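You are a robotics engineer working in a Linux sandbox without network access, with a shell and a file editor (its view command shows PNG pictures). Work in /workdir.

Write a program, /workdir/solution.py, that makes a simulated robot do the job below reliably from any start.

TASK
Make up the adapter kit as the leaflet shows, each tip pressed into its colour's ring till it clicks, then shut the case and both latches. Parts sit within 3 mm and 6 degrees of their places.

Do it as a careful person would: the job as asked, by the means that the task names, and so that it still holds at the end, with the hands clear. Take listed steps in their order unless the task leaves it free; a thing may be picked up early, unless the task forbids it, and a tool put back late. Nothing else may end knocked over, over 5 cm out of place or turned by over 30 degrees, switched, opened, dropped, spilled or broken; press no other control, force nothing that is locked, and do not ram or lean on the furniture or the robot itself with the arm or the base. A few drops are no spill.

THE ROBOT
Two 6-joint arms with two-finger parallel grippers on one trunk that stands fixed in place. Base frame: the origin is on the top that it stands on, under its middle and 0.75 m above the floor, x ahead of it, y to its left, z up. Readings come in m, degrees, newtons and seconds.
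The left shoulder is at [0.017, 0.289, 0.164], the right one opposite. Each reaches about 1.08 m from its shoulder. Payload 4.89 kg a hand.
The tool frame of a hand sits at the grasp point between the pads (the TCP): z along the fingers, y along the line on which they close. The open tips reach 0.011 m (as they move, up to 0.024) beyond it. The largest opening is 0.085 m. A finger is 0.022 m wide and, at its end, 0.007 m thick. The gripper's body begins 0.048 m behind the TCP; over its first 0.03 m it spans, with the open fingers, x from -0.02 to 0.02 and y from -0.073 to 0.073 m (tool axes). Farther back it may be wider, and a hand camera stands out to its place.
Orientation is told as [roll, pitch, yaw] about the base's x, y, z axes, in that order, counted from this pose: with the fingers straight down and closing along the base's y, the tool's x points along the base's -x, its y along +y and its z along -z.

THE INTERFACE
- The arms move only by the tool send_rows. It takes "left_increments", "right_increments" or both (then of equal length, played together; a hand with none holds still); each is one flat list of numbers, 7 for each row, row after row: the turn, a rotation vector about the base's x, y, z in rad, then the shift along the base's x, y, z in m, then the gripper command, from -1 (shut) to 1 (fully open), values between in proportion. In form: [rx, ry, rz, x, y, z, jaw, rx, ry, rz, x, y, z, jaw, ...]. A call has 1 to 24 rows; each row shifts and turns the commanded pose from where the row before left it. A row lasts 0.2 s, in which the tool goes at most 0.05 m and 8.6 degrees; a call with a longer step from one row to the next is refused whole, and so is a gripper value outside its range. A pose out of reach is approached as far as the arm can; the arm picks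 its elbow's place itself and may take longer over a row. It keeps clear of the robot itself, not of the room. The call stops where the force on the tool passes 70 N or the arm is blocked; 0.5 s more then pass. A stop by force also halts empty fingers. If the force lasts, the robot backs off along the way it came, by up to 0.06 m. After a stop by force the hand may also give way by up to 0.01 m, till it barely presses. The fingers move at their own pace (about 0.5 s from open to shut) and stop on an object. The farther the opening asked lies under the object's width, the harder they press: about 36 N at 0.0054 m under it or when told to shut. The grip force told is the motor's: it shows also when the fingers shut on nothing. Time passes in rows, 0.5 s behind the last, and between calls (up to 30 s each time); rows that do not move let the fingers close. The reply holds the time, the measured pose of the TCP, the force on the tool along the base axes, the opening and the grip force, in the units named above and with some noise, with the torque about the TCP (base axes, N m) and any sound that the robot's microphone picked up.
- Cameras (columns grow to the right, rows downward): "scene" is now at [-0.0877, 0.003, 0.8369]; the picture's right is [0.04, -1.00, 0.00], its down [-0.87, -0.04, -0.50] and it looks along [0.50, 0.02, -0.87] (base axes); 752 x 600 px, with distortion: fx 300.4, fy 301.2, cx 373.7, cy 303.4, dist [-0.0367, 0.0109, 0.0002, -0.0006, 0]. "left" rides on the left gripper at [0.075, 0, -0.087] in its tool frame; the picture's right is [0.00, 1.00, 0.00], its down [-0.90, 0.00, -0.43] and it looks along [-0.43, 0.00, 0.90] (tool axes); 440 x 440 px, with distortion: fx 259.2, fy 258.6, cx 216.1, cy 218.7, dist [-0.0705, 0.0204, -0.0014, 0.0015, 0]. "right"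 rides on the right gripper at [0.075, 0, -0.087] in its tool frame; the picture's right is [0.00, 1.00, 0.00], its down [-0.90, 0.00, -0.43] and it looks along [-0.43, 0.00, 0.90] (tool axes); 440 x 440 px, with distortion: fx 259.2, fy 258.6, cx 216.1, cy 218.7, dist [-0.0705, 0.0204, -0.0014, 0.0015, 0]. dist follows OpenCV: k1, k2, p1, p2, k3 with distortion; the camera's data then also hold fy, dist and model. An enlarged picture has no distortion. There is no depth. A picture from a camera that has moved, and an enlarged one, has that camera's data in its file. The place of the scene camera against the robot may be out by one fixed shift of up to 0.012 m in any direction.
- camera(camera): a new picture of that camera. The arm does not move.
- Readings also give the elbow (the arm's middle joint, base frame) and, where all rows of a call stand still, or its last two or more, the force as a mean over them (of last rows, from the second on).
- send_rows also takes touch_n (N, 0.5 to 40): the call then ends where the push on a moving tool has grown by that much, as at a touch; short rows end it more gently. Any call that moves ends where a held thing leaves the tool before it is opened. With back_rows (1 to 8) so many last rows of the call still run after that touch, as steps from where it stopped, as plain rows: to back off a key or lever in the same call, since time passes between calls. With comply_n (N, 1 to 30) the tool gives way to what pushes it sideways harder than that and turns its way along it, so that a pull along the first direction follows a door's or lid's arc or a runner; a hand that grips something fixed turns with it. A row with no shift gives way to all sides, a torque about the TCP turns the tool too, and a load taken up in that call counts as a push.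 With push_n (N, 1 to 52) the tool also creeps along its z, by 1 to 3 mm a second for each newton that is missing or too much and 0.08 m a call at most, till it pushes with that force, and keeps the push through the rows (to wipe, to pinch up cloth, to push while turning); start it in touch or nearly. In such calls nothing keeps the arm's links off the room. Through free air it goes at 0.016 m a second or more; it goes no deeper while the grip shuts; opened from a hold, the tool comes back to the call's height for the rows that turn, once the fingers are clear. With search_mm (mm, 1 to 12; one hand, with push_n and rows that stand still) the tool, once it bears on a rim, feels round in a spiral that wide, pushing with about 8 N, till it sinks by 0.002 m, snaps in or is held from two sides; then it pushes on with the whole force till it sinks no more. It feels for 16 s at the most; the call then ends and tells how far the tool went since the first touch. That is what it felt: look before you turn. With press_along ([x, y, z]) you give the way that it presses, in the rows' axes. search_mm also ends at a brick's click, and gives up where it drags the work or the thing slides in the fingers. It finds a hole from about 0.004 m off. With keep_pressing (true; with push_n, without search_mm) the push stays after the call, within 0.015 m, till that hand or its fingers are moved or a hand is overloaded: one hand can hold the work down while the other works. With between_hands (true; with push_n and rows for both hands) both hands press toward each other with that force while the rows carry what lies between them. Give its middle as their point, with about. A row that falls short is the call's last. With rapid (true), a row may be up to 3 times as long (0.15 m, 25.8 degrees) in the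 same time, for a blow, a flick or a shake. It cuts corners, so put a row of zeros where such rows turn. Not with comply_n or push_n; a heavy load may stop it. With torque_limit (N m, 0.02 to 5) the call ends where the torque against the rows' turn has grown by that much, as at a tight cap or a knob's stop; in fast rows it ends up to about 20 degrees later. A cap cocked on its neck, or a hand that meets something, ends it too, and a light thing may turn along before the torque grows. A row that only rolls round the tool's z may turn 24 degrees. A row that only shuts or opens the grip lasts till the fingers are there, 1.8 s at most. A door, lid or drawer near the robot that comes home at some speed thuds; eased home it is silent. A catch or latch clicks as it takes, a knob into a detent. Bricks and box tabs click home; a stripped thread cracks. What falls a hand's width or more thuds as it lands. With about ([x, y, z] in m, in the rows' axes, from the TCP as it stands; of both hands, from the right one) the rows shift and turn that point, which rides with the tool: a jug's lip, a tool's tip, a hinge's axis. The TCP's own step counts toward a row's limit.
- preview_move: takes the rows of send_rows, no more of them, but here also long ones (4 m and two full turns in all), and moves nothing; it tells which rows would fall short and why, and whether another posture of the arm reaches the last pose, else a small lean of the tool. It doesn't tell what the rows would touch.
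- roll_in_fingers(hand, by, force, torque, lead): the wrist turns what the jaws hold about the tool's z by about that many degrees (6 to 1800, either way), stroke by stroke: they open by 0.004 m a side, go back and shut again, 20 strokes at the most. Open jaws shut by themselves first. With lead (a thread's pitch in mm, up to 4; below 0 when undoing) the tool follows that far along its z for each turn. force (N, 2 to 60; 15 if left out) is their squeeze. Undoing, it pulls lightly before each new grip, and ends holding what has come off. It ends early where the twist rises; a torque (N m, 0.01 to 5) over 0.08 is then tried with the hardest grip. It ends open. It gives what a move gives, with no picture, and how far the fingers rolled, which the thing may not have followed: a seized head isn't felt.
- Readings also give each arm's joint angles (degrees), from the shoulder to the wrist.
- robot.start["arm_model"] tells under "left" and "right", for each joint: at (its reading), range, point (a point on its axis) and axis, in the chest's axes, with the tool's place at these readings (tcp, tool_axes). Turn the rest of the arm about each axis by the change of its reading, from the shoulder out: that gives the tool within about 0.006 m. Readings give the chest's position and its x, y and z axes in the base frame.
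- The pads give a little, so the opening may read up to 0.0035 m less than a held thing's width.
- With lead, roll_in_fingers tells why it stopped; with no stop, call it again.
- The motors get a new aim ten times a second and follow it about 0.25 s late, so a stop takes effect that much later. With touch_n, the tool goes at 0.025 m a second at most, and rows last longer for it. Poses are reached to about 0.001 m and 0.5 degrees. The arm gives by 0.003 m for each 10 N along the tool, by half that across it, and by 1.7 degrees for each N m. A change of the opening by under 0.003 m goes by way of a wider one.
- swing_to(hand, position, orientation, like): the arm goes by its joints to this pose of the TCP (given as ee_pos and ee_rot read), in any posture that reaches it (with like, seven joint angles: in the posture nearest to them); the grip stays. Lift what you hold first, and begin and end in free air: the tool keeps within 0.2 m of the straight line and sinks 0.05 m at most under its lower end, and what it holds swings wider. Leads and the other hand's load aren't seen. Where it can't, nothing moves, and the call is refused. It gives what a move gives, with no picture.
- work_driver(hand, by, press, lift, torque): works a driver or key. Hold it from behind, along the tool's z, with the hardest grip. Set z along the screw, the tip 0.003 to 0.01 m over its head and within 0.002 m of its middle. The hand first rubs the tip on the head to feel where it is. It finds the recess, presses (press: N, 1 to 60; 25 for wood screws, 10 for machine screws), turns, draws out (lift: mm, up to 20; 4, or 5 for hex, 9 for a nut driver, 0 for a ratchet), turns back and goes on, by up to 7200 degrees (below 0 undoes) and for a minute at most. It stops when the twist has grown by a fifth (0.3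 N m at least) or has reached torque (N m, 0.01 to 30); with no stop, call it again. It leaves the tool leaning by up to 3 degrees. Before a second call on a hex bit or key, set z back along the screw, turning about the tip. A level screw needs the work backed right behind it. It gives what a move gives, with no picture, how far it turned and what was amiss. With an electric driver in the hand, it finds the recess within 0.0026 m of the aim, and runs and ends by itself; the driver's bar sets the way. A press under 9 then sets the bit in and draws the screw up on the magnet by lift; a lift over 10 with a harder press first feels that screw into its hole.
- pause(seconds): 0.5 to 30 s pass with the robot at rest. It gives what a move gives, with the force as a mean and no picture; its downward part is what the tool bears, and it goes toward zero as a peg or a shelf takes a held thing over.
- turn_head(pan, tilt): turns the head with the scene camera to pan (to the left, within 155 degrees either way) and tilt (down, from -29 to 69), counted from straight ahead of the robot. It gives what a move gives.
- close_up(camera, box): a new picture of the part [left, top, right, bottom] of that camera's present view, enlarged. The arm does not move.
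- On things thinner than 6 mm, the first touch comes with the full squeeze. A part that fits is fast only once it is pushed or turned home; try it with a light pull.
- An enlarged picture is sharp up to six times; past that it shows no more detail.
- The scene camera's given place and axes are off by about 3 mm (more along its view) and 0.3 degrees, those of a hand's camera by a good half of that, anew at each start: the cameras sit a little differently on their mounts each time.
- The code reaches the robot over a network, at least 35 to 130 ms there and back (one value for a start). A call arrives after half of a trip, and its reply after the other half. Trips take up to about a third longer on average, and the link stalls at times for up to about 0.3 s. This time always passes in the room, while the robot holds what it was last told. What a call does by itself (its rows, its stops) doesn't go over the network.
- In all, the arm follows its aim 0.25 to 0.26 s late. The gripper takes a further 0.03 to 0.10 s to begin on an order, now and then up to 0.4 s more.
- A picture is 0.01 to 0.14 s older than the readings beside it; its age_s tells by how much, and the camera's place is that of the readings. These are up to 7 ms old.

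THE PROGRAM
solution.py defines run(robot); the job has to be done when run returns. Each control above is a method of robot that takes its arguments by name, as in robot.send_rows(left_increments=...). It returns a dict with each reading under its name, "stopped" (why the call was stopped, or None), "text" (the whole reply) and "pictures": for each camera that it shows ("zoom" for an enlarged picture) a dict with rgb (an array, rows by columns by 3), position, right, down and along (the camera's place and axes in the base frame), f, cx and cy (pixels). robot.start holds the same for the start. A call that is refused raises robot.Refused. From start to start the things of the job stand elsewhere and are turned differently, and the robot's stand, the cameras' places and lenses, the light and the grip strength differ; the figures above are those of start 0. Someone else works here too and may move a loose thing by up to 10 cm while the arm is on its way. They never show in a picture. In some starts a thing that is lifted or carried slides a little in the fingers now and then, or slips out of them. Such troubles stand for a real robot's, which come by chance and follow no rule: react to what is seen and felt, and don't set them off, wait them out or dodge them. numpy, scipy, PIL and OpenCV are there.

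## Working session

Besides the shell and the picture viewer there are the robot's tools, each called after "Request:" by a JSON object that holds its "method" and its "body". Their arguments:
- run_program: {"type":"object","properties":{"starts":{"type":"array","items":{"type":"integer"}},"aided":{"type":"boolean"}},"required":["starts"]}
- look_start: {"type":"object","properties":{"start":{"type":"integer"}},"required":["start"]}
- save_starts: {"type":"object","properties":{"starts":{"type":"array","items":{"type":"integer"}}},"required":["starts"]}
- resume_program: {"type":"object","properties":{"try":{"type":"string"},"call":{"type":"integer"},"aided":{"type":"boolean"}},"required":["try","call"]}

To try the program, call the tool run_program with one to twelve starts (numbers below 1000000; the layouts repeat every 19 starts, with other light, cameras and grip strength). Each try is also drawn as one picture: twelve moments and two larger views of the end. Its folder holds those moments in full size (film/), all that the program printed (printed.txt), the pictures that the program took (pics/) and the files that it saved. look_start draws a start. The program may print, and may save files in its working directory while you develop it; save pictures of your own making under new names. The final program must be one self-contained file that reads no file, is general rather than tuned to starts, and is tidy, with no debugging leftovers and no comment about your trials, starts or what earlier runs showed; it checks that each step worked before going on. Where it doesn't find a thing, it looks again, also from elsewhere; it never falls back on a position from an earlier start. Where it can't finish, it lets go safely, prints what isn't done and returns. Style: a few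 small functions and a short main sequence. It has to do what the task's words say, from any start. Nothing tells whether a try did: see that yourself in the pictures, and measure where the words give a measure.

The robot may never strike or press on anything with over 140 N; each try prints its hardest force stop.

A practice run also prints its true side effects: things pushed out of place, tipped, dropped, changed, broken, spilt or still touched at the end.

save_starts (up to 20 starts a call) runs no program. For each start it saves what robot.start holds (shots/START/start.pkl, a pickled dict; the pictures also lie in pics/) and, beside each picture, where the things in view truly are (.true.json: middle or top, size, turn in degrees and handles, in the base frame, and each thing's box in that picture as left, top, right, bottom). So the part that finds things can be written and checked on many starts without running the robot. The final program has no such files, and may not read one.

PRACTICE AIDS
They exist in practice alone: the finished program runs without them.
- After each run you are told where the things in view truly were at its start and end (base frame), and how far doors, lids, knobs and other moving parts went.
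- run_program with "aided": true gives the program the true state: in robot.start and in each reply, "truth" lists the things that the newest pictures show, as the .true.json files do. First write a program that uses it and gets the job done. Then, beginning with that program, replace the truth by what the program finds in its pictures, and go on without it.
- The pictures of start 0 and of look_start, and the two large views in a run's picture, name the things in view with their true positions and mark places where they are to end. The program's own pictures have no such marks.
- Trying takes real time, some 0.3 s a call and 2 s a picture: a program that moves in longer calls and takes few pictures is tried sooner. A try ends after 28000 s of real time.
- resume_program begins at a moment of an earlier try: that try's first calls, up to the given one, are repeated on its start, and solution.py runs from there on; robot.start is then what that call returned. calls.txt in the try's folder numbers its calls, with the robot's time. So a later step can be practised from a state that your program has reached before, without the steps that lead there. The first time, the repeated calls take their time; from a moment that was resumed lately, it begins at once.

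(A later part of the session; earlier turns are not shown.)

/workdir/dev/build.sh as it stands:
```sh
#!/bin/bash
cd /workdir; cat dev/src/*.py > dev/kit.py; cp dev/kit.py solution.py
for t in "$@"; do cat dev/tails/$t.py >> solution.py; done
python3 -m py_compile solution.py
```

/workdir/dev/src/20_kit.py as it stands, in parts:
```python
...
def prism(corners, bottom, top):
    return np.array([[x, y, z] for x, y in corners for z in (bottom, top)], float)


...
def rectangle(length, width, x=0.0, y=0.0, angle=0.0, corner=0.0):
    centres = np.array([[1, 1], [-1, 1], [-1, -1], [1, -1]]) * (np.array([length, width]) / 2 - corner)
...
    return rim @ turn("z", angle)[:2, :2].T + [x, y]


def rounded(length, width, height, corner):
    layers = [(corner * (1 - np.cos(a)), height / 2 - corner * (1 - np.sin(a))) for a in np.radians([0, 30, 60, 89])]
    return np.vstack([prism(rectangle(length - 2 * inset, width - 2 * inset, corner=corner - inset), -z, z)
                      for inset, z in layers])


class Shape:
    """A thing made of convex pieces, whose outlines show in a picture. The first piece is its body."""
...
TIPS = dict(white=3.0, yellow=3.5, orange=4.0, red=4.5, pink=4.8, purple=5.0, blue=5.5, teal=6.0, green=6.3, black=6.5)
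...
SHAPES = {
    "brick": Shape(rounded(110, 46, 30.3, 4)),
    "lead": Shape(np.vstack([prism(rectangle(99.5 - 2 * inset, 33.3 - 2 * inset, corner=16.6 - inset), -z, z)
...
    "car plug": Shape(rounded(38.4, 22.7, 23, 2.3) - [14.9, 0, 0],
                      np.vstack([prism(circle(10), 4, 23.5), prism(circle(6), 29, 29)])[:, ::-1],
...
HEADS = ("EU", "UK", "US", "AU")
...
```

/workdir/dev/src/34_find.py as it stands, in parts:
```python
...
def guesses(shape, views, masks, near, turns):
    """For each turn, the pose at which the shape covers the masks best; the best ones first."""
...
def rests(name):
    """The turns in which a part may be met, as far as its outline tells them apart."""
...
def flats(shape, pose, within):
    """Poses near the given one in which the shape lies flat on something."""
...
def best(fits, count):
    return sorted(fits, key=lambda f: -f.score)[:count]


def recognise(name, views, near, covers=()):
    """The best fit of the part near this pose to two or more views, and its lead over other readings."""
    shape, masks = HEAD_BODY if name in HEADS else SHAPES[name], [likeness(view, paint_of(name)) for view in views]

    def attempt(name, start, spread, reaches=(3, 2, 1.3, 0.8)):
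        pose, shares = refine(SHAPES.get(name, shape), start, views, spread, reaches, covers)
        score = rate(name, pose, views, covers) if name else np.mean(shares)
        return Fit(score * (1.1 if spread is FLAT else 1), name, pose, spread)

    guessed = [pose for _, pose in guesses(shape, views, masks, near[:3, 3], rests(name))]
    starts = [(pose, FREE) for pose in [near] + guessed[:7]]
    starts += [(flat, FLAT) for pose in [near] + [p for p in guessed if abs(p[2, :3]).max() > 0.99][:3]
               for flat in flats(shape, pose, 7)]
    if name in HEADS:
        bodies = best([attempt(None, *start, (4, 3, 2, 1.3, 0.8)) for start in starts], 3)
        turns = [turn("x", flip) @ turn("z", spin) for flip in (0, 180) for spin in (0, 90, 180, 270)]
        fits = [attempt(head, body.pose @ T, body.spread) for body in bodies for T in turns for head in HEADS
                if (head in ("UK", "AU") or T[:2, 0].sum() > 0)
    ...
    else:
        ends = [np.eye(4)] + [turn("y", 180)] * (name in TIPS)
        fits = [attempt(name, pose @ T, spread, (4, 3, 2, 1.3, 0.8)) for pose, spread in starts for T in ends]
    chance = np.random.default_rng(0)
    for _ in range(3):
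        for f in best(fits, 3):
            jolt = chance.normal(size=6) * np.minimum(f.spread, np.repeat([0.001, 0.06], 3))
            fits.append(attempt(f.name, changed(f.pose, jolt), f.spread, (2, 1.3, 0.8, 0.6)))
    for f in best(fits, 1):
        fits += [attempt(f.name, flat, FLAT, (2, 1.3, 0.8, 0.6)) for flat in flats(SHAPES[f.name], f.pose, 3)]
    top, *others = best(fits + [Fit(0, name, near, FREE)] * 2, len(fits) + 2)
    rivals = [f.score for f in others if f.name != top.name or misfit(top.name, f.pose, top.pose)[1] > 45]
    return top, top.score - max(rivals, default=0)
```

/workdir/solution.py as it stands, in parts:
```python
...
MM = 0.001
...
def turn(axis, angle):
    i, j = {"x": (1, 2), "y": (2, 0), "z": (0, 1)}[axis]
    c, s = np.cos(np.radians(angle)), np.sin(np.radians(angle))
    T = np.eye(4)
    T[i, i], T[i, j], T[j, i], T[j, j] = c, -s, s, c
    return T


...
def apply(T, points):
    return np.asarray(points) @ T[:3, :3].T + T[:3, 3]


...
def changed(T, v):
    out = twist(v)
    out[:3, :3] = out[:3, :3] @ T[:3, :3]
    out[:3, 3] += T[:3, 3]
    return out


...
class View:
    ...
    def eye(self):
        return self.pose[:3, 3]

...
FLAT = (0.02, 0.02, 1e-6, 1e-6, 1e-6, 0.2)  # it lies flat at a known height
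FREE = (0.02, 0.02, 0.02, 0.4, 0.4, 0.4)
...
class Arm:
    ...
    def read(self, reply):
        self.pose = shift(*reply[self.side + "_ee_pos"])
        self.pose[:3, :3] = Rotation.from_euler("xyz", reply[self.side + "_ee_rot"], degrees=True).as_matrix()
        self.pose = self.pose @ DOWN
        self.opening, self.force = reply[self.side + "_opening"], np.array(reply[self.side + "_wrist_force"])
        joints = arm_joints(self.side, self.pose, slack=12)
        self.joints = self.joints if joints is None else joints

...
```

```bash
cd /workdir/dev
python3 - <<'E'
p='/workdir/dev/src/20_kit.py'; s=open(p).read()
s=s.replace("Shape(rounded(110, 46, 30.3, 4)),","Shape(rounded(110, 46, 30.3, 4), prism(rectangle(107.6, 43.6, corner=2.8), 14.1, 14.1)),")
open(p,'w').write(s)
p='/workdir/dev/src/34_find.py'; s=open(p).read()
a=s.index('    guessed = [pose for'); b=s.index('    for f in best(fits, 1):')
s=s[:a]+'''    def variants(starts):
        if name not in HEADS:
            ends = [np.eye(4)] + [turn("y", 180)] * (name in TIPS)
            return [attempt(name, pose @ T, spread, (4, 3, 2, 1.3, 0.8)) for pose, spread in starts for T in ends]
        bodies = best([attempt(None, *start, (4, 3, 2, 1.3, 0.8)) for start in starts], 3)
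        turns = [turn("x", flip) @ turn("z", spin) for flip in (0, 180) for spin in (0, 90, 180, 270)]
        return [attempt(head, body.pose @ T, body.spread) for body in bodies for T in turns for head in HEADS
                if (head in ("UK", "AU") or T[:2, 0].sum() > 0)
                and apply(body.pose @ T, SHAPES[head].points)[:, 2].min() > -6 * MM]

    guessed = [near] + [pose for _, pose in guesses(shape, views, masks, near[:3, 3], rests(name))]
    level = [near] + [pose for pose in guessed[1:] if abs(pose[2, :3]).max() > 0.99]
    fits, chance = [], np.random.default_rng(len(views))
    jolts = np.repeat([np.ptp(shape.points, axis=0).max() / 30, 0.07], 3)
    for k in range(3):
        fits += variants([(pose, FREE) for pose in guessed[7 * k:7 * k + 7]]
                         + [(flat, FLAT) for pose in level[3 * k:3 * k + 3] for flat in flats(shape, pose, 7)])
        for _ in range(3):
            fits += [attempt(f.name, changed(f.pose, chance.normal(size=6) * np.minimum(f.spread, jolts)), f.spread)
                     for f in best(fits, 3)]
        if any(f.score > 0.56 for f in fits):
            break
'''+s[b:]
open(p,'w').write(s)
E
./build.sh; (time python3 evalrec.py brick lead head "car plug" | cut -c1-170 | head -70) > ../out/eval.txt 2>&1 &
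cd /workdir; for r in 009 010 011 012 013 014; do echo $r; grep -c . runs/${r}_*/solution.py; done; sed -n '/^def run/,$p' runs/012_*/solution.py | head -60; sed -n '/^def run/,$p' runs/014_*/solution.py | head -50
```

```text
009
57
010
61
011
58
012
60
013
51
014
153
def run(robot):
    L=Hand(robot,'left'); R0_=rpy(0,0,0)
    L.go([0.47,0.0,0.32]); L.go([0.25,-0.057,0.32]); L.go([0.154,-0.057,0.12],R0_); L.opening(0.024)
    g=np.array([0.154,-0.057,0.0245+0.018])
    L.go(g,R0_); say(L,'at'); L.take(robot.pause(seconds=0.5)); say(L,'rest')
    L.rows([[0,0,0,*(g-L.p),L.jaw]]); say(L,'corr');L.take(robot.pause(seconds=0.5)); say(L,'rest')
    p=robot.camera(camera='left')['pictures']['left']; zoom(robot,'left',p,g-[0,0,0.022],0.025)
    L.rows([[0,0,0,0,0,0,0.014/0.085*2-1]]); say(L,'14'); L.jaw=-1; L.rows([[0]*6+[-1]]); say(L,'grip')
    zoom(robot,'left',p,g-[0,0,0.022],0.025)
    L.go(g+[0,0,0.05],R0_); h=np.array([0.2426,0.035,0.0173+0.0425+0.003])
    L.go(h+[0,0,0.03],R0_); L.go(h,R0_);  L.take(robot.pause(seconds=0.5)); say(L,'above')
    r=robot.camera(camera='left'); print(tr(r,'teal')); p=r['pictures']['left']; zoom(robot,'left',p,L.p-[0,0,0.027],0.025)
    for i in range(17):
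        L.rows([[0,0,0,0,0,-0.001,-1],[0]*6+[-1],[0]*6+[-1]]); say(L,i)
    L.opening(0.024); L.go(L.p+[0,0,0.04]); r=robot.camera(camera='left'); print(tr(r,'teal')); zoom(robot,'left',r['pictures']['left'],[0.2426,0.035,0.025],0.025)
def run(robot):
    def cur(r,s):
        T=shift(*r[s+'_ee_pos']); T[:3,:3]=Rotation.from_euler('xyz',r[s+'_ee_rot'],degrees=True).as_matrix(); return T@DOWN
    r=robot.send_rows(left_increments=[0,0,0,0,0.0,0.04,1]*4+[0,0,0,-0.005,0.04,0,1]*14,right_increments=[0,0,0,0,0,0.04,1]*4+[0,0,0,0,0.03,0,1]*14)
    T0=cur(r,'right'); rng=np.random.default_rng(0); out=[]
    print(r['right_joint angles'],arm_joints('right',T0),r['left_joint angles'],arm_joints('left',cur(r,'left')))
    while len(out)<260:
        az=rng.uniform(-20,70); Rm=turn('z',rng.uniform(-180,180))@turn('y',rng.choice([0,0,15,-15,30,-30,45,-45]))@DOWN
        z=rng.choice([0.04,0.04,0.1,0.2,0.3])
        if len(out)%4==3:
            y=rng.uniform(-0.1,0.25); A=shift(0.42,y,z)@Rm; B=shift(0.0,y,z)@Rm
        else:
            d=np.array([np.cos(np.radians(az)),np.sin(np.radians(az))])
            A=shift(*(BASE[:2]+0.47*d),z)@Rm; B=shift(*(BASE[:2]+0.05*d),z)@Rm
        qa=arm_joints('right',A)
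        if qa is None or abs(qa[5])>140: continue
        q0=arm_joints('right',T0); path=[T0]+[arm_frames('right',q0+(qa-q0)*t)[0] for t in (0.33,0.66)]+[A,B]
        rows=[]
        for a,b in zip(path,path[1:]):
            v=change(a,b); rows+=[*v[3:],*v[:3],1]
        try: t=robot.preview_move(right_increments=[float(v) for v in rows])['text']
        except robot.Refused as e: t='REF'+str(e)
        out.append((A,B,t))
    pickle.dump(out,open('selfcol.pkl','wb'))
```

```bash
cd /workdir; for r in 009 010 011; do echo == $r; sed -n '/^def run/,$p' runs/${r}_*/solution.py | cut -c1-230; done; cut -c1-110 runs/009_*/printed.txt | head -30;  cut -c1-110 runs/011_*/printed.txt | head -40
```

```text
== 009
def run(robot):
    R=Hand(robot,'right'); L=Hand(robot,'left')
    L.go([0.47,0.0,0.32],jaw=-1)
    piv=np.array([0.409,0.1,0.022])
    def at(a,r,h):
        a=np.radians(a); return piv+r*np.array([-np.cos(a),0,np.sin(a)])+h*np.array([np.sin(a),0,np.cos(a)])
    L.go(at(108,0.18,0.075)+[0,0,0.12],rpy(0,0,0))
    L.go(at(108,0.18,0.075)+[0,0,0.024]); L.show()
    L.go(at(108,0.18,0.045)+[0,0,0.024],touch_n=2,step=0.005); L.show(); print(lid(robot))
    for a in [100,90,80,70,60,50]:
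        L.go(at(a,0.18,0.055)+[0,0,0.024],step=0.005); L.show(a)
        L.go(at(a+4,0.18,0.055)+[0,0,0.024],step=0.005); L.take(robot.pause(seconds=1)); L.show(); print(lid(robot))
== 010
def run(robot):
    r=robot.pause(seconds=0.5); robot.start=r
    R=Hand(robot,'right'); L=Hand(robot,'left'); L.jaw=-1
    piv=np.array([0.408,0.1,0.022])
    def at(a,r,h):
        a=np.radians(a); return piv+r*np.array([-np.cos(a),0,np.sin(a)])+h*np.array([np.sin(a),0,np.cos(a)])
    for a in [35,20,10,3]:
        L.go(at(a,0.17,0.044+0.011*np.sin(np.radians(a)))+[0,0,0.0245],step=0.005); F=L.F
        L.go(L.p+[0,0,0.01],step=0.005); print(a,F,lid(robot)[1])
    L.go(at(0,0.17,0.03)+[0,0,0.0245],step=0.003,touch_n=10); L.show()
    L.go(L.p+[0,0,0.02]); print(lid(robot))
    L.go(L.p+[0,0,0.1],jaw=1)
    p=look(L,[0.21,0.18,0.03],0.2,pitch=-35,yaw=-80)
    zoom(robot,'left',p,[0.205,0.18,0.022],0.04)
    p=look(L,[0.21,0.12,0.03],0.2,pitch=-35,yaw=-30)
    zoom(robot,'left',p,[0.205,0.18,0.022],0.04)
== 011
def run(robot):
    r=robot.pause(seconds=0.5); robot.start=r
    R=Hand(robot,'right'); L=Hand(robot,'left'); L.jaw=-1
    L.go([0.2,0.18,0.15],rpy(0,0,0)); L.go([0.16,0.18,0.1]); L.go([0.16,0.18,0.0275]); L.show(); print(lid(robot))
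    def at(a,r=0.0305):
        a=np.radians(a); return np.array([0.2056-r*np.sin(a)-0.011,0.18,0.0245+0.003+0.8*r*(np.cos(a)-0.17)])
    for a in [80,70,60,45,30,20]:
        L.go(at(a),step=0.003); say(L,a)
    print(lid(robot))
    for i in range(8):
        L.go(L.p+[0.002,0,0],step=0.002); say(L,i)
    print(lid(robot))
 left t 3.4 [0.5355 0.0997 0.1948] [0.2, 0.1, 0.0] F [-0.3  0.6 -1.1] T [0.0, 0.01, 0.01] w 0.0001 g 27.2 q [ 
 left t 5.2 [0.5067 0.099  0.2029] [0.2, 0.1, 0.0] F [ 1.2 -0.7 -0.1] T [0.01, 0.0, -0.01] w 0.0001 g 23.9 q [
[('kit case', None, [0.304, 0.1, 0.011]), ('kit case lid', 103.3, [0.463, 0.1, 0.113])]
100 left t 6.9 [0.4938 0.1    0.2146] [0.2, 0.0, 0.0] F [ 0.2 -0.2  0.2] T [0.01, 0.01, -0.01] w 0.0001 g 27.7
 left t 9.7 [0.5062 0.1007 0.2074] [0.2, 0.1, 0.0] F [0.4 0.4 0.2] T [0.01, 0.02, -0.01] w 0.0001 g 27.5 q [ 2
[('kit case', None, [0.304, 0.1, 0.011]), ('kit case lid', 99.4, [0.457, 0.1, 0.117])]
90 left t 12.5 [0.4642 0.0991 0.2264] [0.2, 0.0, 0.0] F [-0.5  0.8  0.2] T [0.01, -0.01, 0.01] w 0.0001 g 27.5
 left t 15.2 [0.4767 0.0999 0.2211] [0.2, 0.1, 0.0] F [-0.3 -0.1  0.2] T [0.04, 0.01, 0.0] w 0.0001 g 27.2 q [
[('kit case', None, [0.304, 0.1, 0.011]), ('kit case lid', 90.6, [0.442, 0.1, 0.123])]
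80 left t 18.0 [0.431  0.1009 0.2331] [0.2, 0.0, 0.0] F [-0.3  0.   0.7] T [0.0, -0.03, 0.0] w 0.0001 g 24.1 q
 left t 20.8 [0.4455 0.0992 0.2307] [0.2, 0.1, 0.0] F [ 0.8  0.3 -0.7] T [-0.01, -0.01, -0.01] w 0.0001 g 27.0
[('kit case', None, [0.304, 0.1, 0.011]), ('kit case lid', 80.5, [0.424, 0.1, 0.127])]
70 left t 23.5 [0.3992 0.1002 0.2336] [0.2, 0.0, 0.0] F [0.7 1.  0.6] T [-0.01, 0.0, 0.0] w 0.0001 g 23.9 q [ 
 left t 26.3 [0.413  0.0999 0.2343] [0.2, 0.1, 0.0] F [ 0.1  0.4 -0.2] T [0.01, 0.03, 0.01] w 0.0001 g 27.5 q 
[('kit case', None, [0.304, 0.1, 0.011]), ('kit case lid', 70.8, [0.406, 0.1, 0.128])]
60 left t 29.0 [0.3674 0.1004 0.2296] [0.2, 0.0, 0.0] F [ 1.3 -0.3  0.2] T [-0.02, -0.03, -0.02] w 0.0001 g 24
 left t 31.8 [0.3786 0.0995 0.2319] [0.2, 0.1, 0.0] F [ 0.   0.2 -0.1] T [0.01, 0.01, 0.02] w 0.0001 g 27.5 q 
[('kit case', None, [0.304, 0.1, 0.011]), ('kit case lid', 61.2, [0.388, 0.1, 0.126])]
50 left t 34.3 [0.3353 0.1005 0.2192] [0.2, 0.0, 0.0] F [ 0.4  0.2 -0.1] T [0.02, -0.02, 0.01] w 0.0001 g 28.0
 left t 37.1 [0.3469 0.1    0.2239] [0.2, 0.1, 0.0] F [0.2 0.5 0.4] T [-0.01, -0.02, -0.03] w 0.0001 g 27.6 q 
[('kit case', None, [0.304, 0.1, 0.011]), ('kit case lid', 51.4, [0.37, 0.1, 0.121])]
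 left t 62.8 [0.1595 0.1797 0.0278] [0.0, 0.0, -0.1] F [ 0.4 -0.6  0.6] T [0.0, 0.01, -0.01] w 0.0 g 26.9 q [ 
[('kit case', None, [0.304, 0.1, 0.011], None, None), ('left oran', 80.0, [0.191, 0.18, 0.014], [0.204, 0.18, 
80 [0.1637 0.1796 0.0273] [0.9 0.2 0. ] []
70 [0.1658 0.1806 0.0316] [-4.   0.9  0.8] []
60 [0.1678 0.1798 0.0359] [-3.1  0.3  1. ] []
45 [0.1742 0.18   0.041 ] [-0.2  0.9  0. ] []
30 [0.1786 0.1796 0.0448] [-0.5 -0.2 -0.2] []
20 [0.1842 0.1805 0.0455] [-0.4  0.2  0.6] []
[('kit case', None, [0.305, 0.1, 0.011], None, None), ('left oran', 16.6, [0.202, 0.18, 0.024], [0.205, 0.18, 
0 [0.1862 0.1805 0.0454] [ 0.  -0.1 -0.1] []
1 [0.1884 0.1802 0.0456] [-0.3  0.3  0. ] ['heard: click']
2 [0.1899 0.1811 0.0453] [-0.4 -0.1 -0.2] []
3 [0.1921 0.1808 0.0452] [0.1 0.2 1. ] []
4 [0.1942 0.1806 0.0459] [-3.3  0.3 -0.2] []
5 [0.1957 0.1804 0.0461] [-3.2  0.3  0.9] []
6 [0.1977 0.1801 0.0465] [-3.9  0.8  2. ] []
7 [0.2    0.1805 0.0463] [-4.7  1.   2.9] []
[('kit case', None, [0.311, 0.099, 0.011], None, None), ('left oran', -0.0, [0.213, 0.182, 0.025], [0.213, 0.1
```

```bash
cd /workdir; cat out/eval.txt | tail -40; ls dev dev/src dev/tails; wc -l dev/src/*.py
```

```text
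dev:
ba.py
ba2.py
ba3.py
build.sh
cal.pkl
cal7.npy
common.py
evalrec.py
kit.py
lib0.py
mkcal.py
ov.py
ovt.py
rec.pkl
sheet.py
src
tails
tune.py

dev/src:
10_geometry.py
20_kit.py
30_vision.py
32_fit.py
34_find.py
40_motion.py

dev/tails:
collect.py
selfcol.py
t.py
touch.py
  214 dev/src/10_geometry.py
  102 dev/src/20_kit.py
   74 dev/src/30_vision.py
   85 dev/src/32_fit.py
  212 dev/src/34_find.py
  128 dev/src/40_motion.py
  815 total
```

```bash
cd /workdir/dev; cat src/10_geometry.py src/20_kit.py
```

```text
"""Pack the universal adapter kit in the leaflet's order, shut the case and latch it.

Lengths are in metres, angles in degrees, poses are 4 x 4 matrices in the base frame.
"""
import collections
import functools
import itertools

import cv2
import numpy as np
from scipy import ndimage
from scipy.optimize import least_squares
from scipy.spatial import ConvexHull
from scipy.spatial.transform import Rotation

MM = 0.001
DOWN = np.diag([-1.0, 1.0, -1.0, 1.0])  # the tool with its fingers straight down


class Trouble(Exception):
    """A step did not work out."""


# ---------------------------------------------------------------- geometry

def shift(x=0.0, y=0.0, z=0.0):
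    T = np.eye(4)
    T[:3, 3] = x, y, z
    return T


def turn(axis, angle):
    i, j = {"x": (1, 2), "y": (2, 0), "z": (0, 1)}[axis]
    c, s = np.cos(np.radians(angle)), np.sin(np.radians(angle))
    T = np.eye(4)
    T[i, i], T[i, j], T[j, i], T[j, j] = c, -s, s, c
    return T


def twist(v):
    """The pose given by a shift and a rotation vector."""
    T = shift(*v[:3])
    T[:3, :3] = Rotation.from_rotvec(v[3:]).as_matrix()
    return T


def inverse(T):
    return np.linalg.inv(T)


def apply(T, points):
    return np.asarray(points) @ T[:3, :3].T + T[:3, 3]


def change(A, B):
    """Shift and rotation vector, in base axes, that lead from pose A to pose B."""
    return np.r_[B[:3, 3] - A[:3, 3], Rotation.from_matrix(B[:3, :3] @ A[:3, :3].T).as_rotvec()]


def changed(T, v):
    out = twist(v)
    out[:3, :3] = out[:3, :3] @ T[:3, :3]
    out[:3, 3] += T[:3, 3]
    return out


def gap(A, B):
    """Distance and angle between two poses."""
    v = change(A, B)
    return np.linalg.norm(v[:3]), np.degrees(np.linalg.norm(v[3:]))


def angle_between(a, b):
    return np.degrees(np.arctan2(np.linalg.norm(np.cross(a, b)), np.dot(a, b)))


def heading(T):
    return np.degrees(np.arctan2(T[1, 0], T[0, 0]))


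def box(x, y, z, frame=np.eye(4)):
    """A box, as (pose, half sizes), from its ranges in mm along the axes of a frame."""
    ranges = np.array([x, y, z]) * MM
    return frame @ shift(*ranges.mean(1)), np.abs(ranges[:, 1] - ranges[:, 0]) / 2


def local(points, boxes):
    """The points in the frame of each box, and the boxes' half sizes."""
    frames = np.array([b[0] for b in boxes])
    return (points[None] - frames[:, None, :3, 3]) @ frames[:, :3, :3], np.array([b[1] for b in boxes])[:, None]


def distances(points, boxes):
    """Distance of each point from the nearest box; below zero inside it."""
    inside, half = local(points, boxes)
    over = np.abs(inside) - half
    return (np.linalg.norm(np.maximum(over, 0), axis=2) + np.minimum(over.max(2), 0)).min(0)


def hidden(eye, points, boxes):
    """Which points have a box between them and the eye."""
    if not boxes:
        return np.zeros(len(points), bool)
    ends, half = local(points, boxes)
    start, _ = local(eye[None], boxes)
    way = ends - start + 1e-12
    a, b = (-half - start) / way, (half - start) / way
    enter, leave = np.minimum(a, b).max(2), np.maximum(a, b).min(2)
    return ((enter < leave) & (enter < 0.997) & (leave > 0)).any(0)


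def skin(boxes, pitch):
    """Points all over the faces of the boxes."""
    out = []
    for frame, half in boxes:
        axes = [np.linspace(-h, h, int(np.ceil(2 * h / pitch)) + 1) for h in half]
        grid = np.stack(np.meshgrid(*axes), -1).reshape(-1, 3)
        out.append(apply(frame, grid[(np.abs(grid) > half - 1e-9).any(1)]))
    return np.vstack(out)


# ---------------------------------------------------------------- the robot's shape

MIRROR = np.diag([1.0, -1.0, 1.0, 1.0])  # the left arm is the mirror image of the right one
BASE = np.array([0.06, -0.42, 0.164])
UPPER, FORE, OFFSET, WRIST, TOOL = 0.425, 0.392, 0.134, 0.1, 0.242
LENS = np.array([0.075, 0.0, -0.087])  # the hand camera's place in the tool frame
JOINT_RANGE = np.array([[-168, 168], [-93, 110], [8, 157], [-64, 271], [15, 165], [-172, 172]])
PARKED = np.array([20.0, -25.0, 65.0, 40.0, 90.0, 0.0])  # clear of the other arm and of the scene camera's view


def arm_frames(side, joints):
    """The tool's pose and the corners of the arm, from the shoulder outward."""
    pan, lift, bend, pitch, yaw, roll = joints
    T = shift(*BASE) @ turn("z", pan) @ turn("y", lift)
    corners = [BASE, apply(T, [0, 0.138, 0]), apply(T, [0, 0.138, UPPER])]
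    for step in (shift(z=UPPER) @ turn("y", bend), shift(z=FORE), turn("y", -pitch) @ shift(y=OFFSET),
                 shift(x=WRIST) @ turn("x", 90 - yaw)):
        T = T @ step
        corners.append(T[:3, 3])
    T = T @ shift(z=-TOOL) @ DOWN @ turn("z", roll)
    return (T, np.array(corners)) if side == "right" else (MIRROR @ T @ MIRROR, apply(MIRROR, corners))


def arm_joints(side, T, slack=0):
    """The joint angles, elbow up, that put the tool at T; None if there are none."""
    T = T if side == "right" else MIRROR @ T @ MIRROR
    x, z = T[:3, 0], T[:3, 2]
    wrist = T[:3, 3] - TOOL * z - BASE
    if np.hypot(*wrist[:2]) < OFFSET * 1.05:
        return None
    pan = np.arctan2(wrist[1], wrist[0]) - np.arcsin(OFFSET / np.hypot(*wrist[:2]))
    ahead, left = np.array([np.cos(pan), np.sin(pan), 0]), np.array([-np.sin(pan), np.cos(pan), 0])
    slope = np.arctan2(-z @ ahead, -z[2])
    link = np.cos(slope) * ahead - [0, 0, np.sin(slope)]
    out, up = (wrist - WRIST * link) @ ahead, (wrist - WRIST * link)[2]
    cosine = (out ** 2 + up ** 2 - UPPER ** 2 - FORE ** 2) / (2 * UPPER * FORE)
    if abs(cosine) > 1:
        return None
    bend = np.arccos(cosine)
    lift = np.arctan2(out, up) - np.arctan2(FORE * np.sin(bend), UPPER + FORE * cosine)
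    roll = np.arctan2(x @ np.cross(link, z), -x @ link)
    joints = np.degrees([pan, lift, bend, lift + bend - slope, np.arccos(z @ left), roll])
    return joints if ((joints > JOINT_RANGE[:, 0] - slack) & (joints < JOINT_RANGE[:, 1] + slack)).all() else None


def fingertip(opening):
    """How far the fingertips reach beyond the TCP."""
    return np.sqrt(0.0575 ** 2 - (opening / 2 - 0.0057) ** 2) - 0.033


def finger_boxes(opening):
    h, end = opening / 2 / MM, fingertip(opening) / MM
    return [box((-wide, wide), (s * h, s * (h + thick)), (end - top, end - foot))
            for s in (-1, 1) for wide, thick, foot, top in ((11, 7.5, 0, 38), (7.5, 13.5, 6, 42), (14, 33, 41, 60))]


def palm_boxes(opening):
    h = opening / 2 / MM
    return [box((-19.5, 19.5), (-64 - h / 4, 64 + h / 4), (-95, -53)),
            box((-18, 18), (-min(h + 44, 75), min(h + 44, 75)), (-53, fingertip(opening) / MM - 60)),
            box((-36, 36), (-36, 36), (-150, -93)),
            box((64, 98), (-19, 19), (-117, -78)), box((36, 70), (-8, 8), (-127, -100))]


def beads(a, b, radius):
    """Spheres (x, y, z, radius) that fill the link from a to b."""
    centres = np.linspace(a, b, int(np.linalg.norm(np.subtract(b, a)) / 0.04) + 2)
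    return np.c_[centres, np.full(len(centres), radius)]


def arm_spheres(side, joints):
    """The tool's pose, and spheres for the upper arm, the forearm, the wrist and the gripper."""
    T, (base, shoulder, elbow, knee, wrist1, wrist2, wrist3) = arm_frames(side, joints)
    upper = [beads(base * [1, 1, 0], base, 0.062), beads(base, base + 1.08 * (shoulder - base), 0.062),
             beads(shoulder, elbow, 0.055), beads(elbow, knee, 0.06)]
    wrist = [beads(wrist1, wrist2 + 0.1 * (wrist2 - wrist1), 0.043), beads(wrist2, wrist3, 0.043),
             beads(apply(T, [0, 0, -0.255]), apply(T, [0, 0, -0.135]), 0.041)]
    return T, np.vstack(upper), beads(knee, wrist1, 0.043), np.vstack(wrist), carried(T, GRIPPER)


def carried(T, spheres):
    return np.c_[apply(T, spheres[:, :3]), spheres[:, 3]]


def spacing(a, b):
    """The narrowest gap between two sets of spheres."""
    return (np.linalg.norm(a[:, None, :3] - b[None, :, :3], axis=2) - a[:, None, 3] - b[None, :, 3]).min()


GRIPPER = np.vstack([[0, 0, -0.11, 0.041], beads([0, -0.055, -0.07], [0, 0.055, -0.07], 0.022),
                     beads([0, -0.05, -0.025], [0, 0.05, -0.025], 0.022),
                     beads([0.04, 0, -0.115], [0.08, 0, -0.097], 0.025)])
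POLE = beads([0, 0, 0], [-0.04, 0, 0.85], 0.035)


# ---------------------------------------------------------------- the kit's shapes, in mm

def prism(corners, bottom, top):
    return np.array([[x, y, z] for x, y in corners for z in (bottom, top)], float)


def circle(radius, x=0.0, y=0.0, count=24):
    angles = np.linspace(0, 2 * np.pi, count, endpoint=False)
    return np.c_[x + radius * np.cos(angles), y + radius * np.sin(angles)]


def rectangle(length, width, x=0.0, y=0.0, angle=0.0, corner=0.0):
    centres = np.array([[1, 1], [-1, 1], [-1, -1], [1, -1]]) * (np.array([length, width]) / 2 - corner)
    rim = np.vstack([circle(corner, *centre)[6 * k:6 * k + 7] for k, centre in enumerate(centres)]) if corner else centres
    return rim @ turn("z", angle)[:2, :2].T + [x, y]


def rounded(length, width, height, corner):
    layers = [(corner * (1 - np.cos(a)), height / 2 - corner * (1 - np.sin(a))) for a in np.radians([0, 30, 60, 89])]
    return np.vstack([prism(rectangle(length - 2 * inset, width - 2 * inset, corner=corner - inset), -z, z)
                      for inset, z in layers])


class Shape:
    """A thing made of convex pieces, whose outlines show in a picture. The first piece is its body."""

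    def __init__(self, *pieces):
        self.pieces = [np.float64(piece) * MM for piece in pieces]
        self.points = np.vstack(self.pieces)
        self.solids = [ConvexHull(piece).equations for piece in self.pieces if np.ptp(piece, axis=0).min() > 0]
        self.bounds = [box(*zip(piece.min(0), piece.max(0))) for piece in pieces]

    def boxes(self, pose):
        return [(pose @ frame, half) for frame, half in self.bounds]

    def hides(self, eye, points):
        """Which of these points on it are behind one of its own pieces."""
        out = np.zeros(len(points), bool)
        for faces in self.solids:
            start = faces[:, :3] @ eye + faces[:, 3] + 0.25 * MM
            way = (points - eye) @ faces[:, :3].T + 1e-12
            cut = -start / way
            enter, leave = np.where(way < 0, cut, 0).max(1), np.where(way > 0, cut, 1).min(1)
            out |= enter < np.minimum(leave, 1)
        return out


def mains_head(*pins):
    return Shape(rounded(38, 34, 20.4, 2.8), *pins)


def barrel_tip(pin):
    body = np.vstack([prism(circle(5.95), -11.5, 10.6), prism(circle(5.3), 11.5, 11.5)])
    return Shape(body, prism(circle(pin / 2), -21.5, -11.5), prism(circle(5.9), -4.3, -4.3))


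FOAM = 19.3
LEVELS = (0, 4, 6, 8.2, 16, 19)  # the table, the tray, the board's holes, the pockets, the board, the foam
TIPS = dict(white=3.0, yellow=3.5, orange=4.0, red=4.5, pink=4.8, purple=5.0, blue=5.5, teal=6.0, green=6.3, black=6.5)
RINGS = {colour: 26 * k - 117.0 for k, colour in enumerate(TIPS)}
POCKETS = {"brick": (111, 47, -68, 116.5), "lead": (101, 35, 69.3, 116.5), "car plug": (69, 24, 99, 51.7),
           "EU": (39, 35, -110.6, 51.8), "UK": (39, 35, -60.8, 51.8), "US": (39, 35, -11.1, 51.8),
           "AU": (39, 35, 38.3, 51.8)}
SHAPES = {
    "brick": Shape(rounded(110, 46, 30.3, 4), prism(rectangle(107.6, 43.6, corner=2.8), 14.1, 14.1)),
    "lead": Shape(np.vstack([prism(rectangle(99.5 - 2 * inset, 33.3 - 2 * inset, corner=16.6 - inset), -z, z)
                             for inset, z in ((0, 9), (0.9, 11.1), (3, 12))]), prism(rectangle(9.5, 32.6), -10.8, 11.8)),
    "car plug": Shape(rounded(38.4, 22.7, 23, 2.3) - [14.9, 0, 0],
                      np.vstack([prism(circle(10), 4, 23.5), prism(circle(6), 29, 29)])[:, ::-1],
                      prism(circle(2.3), 29, 33.7)[:, ::-1]),
    "EU": mains_head(prism([(17.1, 0), (12.2, 6.7), (-12.2, 6.7), (-17.1, 0), (-12.2, -6.7), (12.2, -6.7)], 10, 20),
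                     *[prism(circle(2, x, 0, 8), 20, 38.2) for x in (-9.5, 9.5)]),
    "UK": mains_head(prism(rectangle(3.8, 7.8, 0, 10.6), 10, 31.8),
                     *[prism(rectangle(6.2, 3.8, x, -11.5), 10, 27.7) for x in (-11, 11)]),
    "US": mains_head(*[prism(rectangle(1.3, 6.2, x, 0), 10, 25.9) for x in (-6.4, 6.4)]),
    "AU": mains_head(*[prism(rectangle(1.4, 6.2, 6.9 * s, 0, 30 * s), 10, 26.7) for s in (-1, 1)]),
    **{colour: barrel_tip(pin) for colour, pin in TIPS.items()}}
HEADS = ("EU", "UK", "US", "AU")
HEAD_BODY = mains_head()
RING_ROW = Shape(*[prism(circle(10.25, x, count=48), FOAM, FOAM) for x in RINGS.values()])
BOARD = Shape(prism(rectangle(230, 205), 0, 16))
TRAY = Shape(prism(rectangle(220, 170, corner=12), 12, 12))
PAINT = {"white": (1.53, 1.5, 1.5), "yellow": (1.6, 1.32, 0.29), "orange": (1.67, 0.77, 0.26),  # the foam is 1
         "red": (1.42, 0.28, 0.29), "pink": (1.73, 1.03, 1.32), "purple": (0.83, 0.4, 1.2), "blue": (0.1, 0.53, 1.42),
         "teal": (0.03, 1.35, 1.45), "green": (0.03, 1.0, 0.42), "black": (0.27, 0.27, 0.28),
         "wood": (1.26, 0.8, 0.24), "shade": (0.95, 0.52, 0.14), "board": (1.07, 0.84, 0.6), "case": (0.25, 0.42, 0.6)}


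def spins(name):
    """The turns that leave a part as it was."""
    if name == "car plug":
        return [turn("x", angle) for angle in range(0, 360, 90)]
    return [turn("z", angle) for angle in range(0, 360, 15 if name in TIPS else 360 if name in ("UK", "AU") else 180)]


def misfit(name, A, B):
    """Distance and angle between two poses of a part, as far as they can be told apart."""
    if name in TIPS:
        return gap(A, B)[0], angle_between(A[:3, 2], B[:3, 2])
    return min((gap(A @ T, B) for T in spins(name)), key=lambda g: g[1])
```

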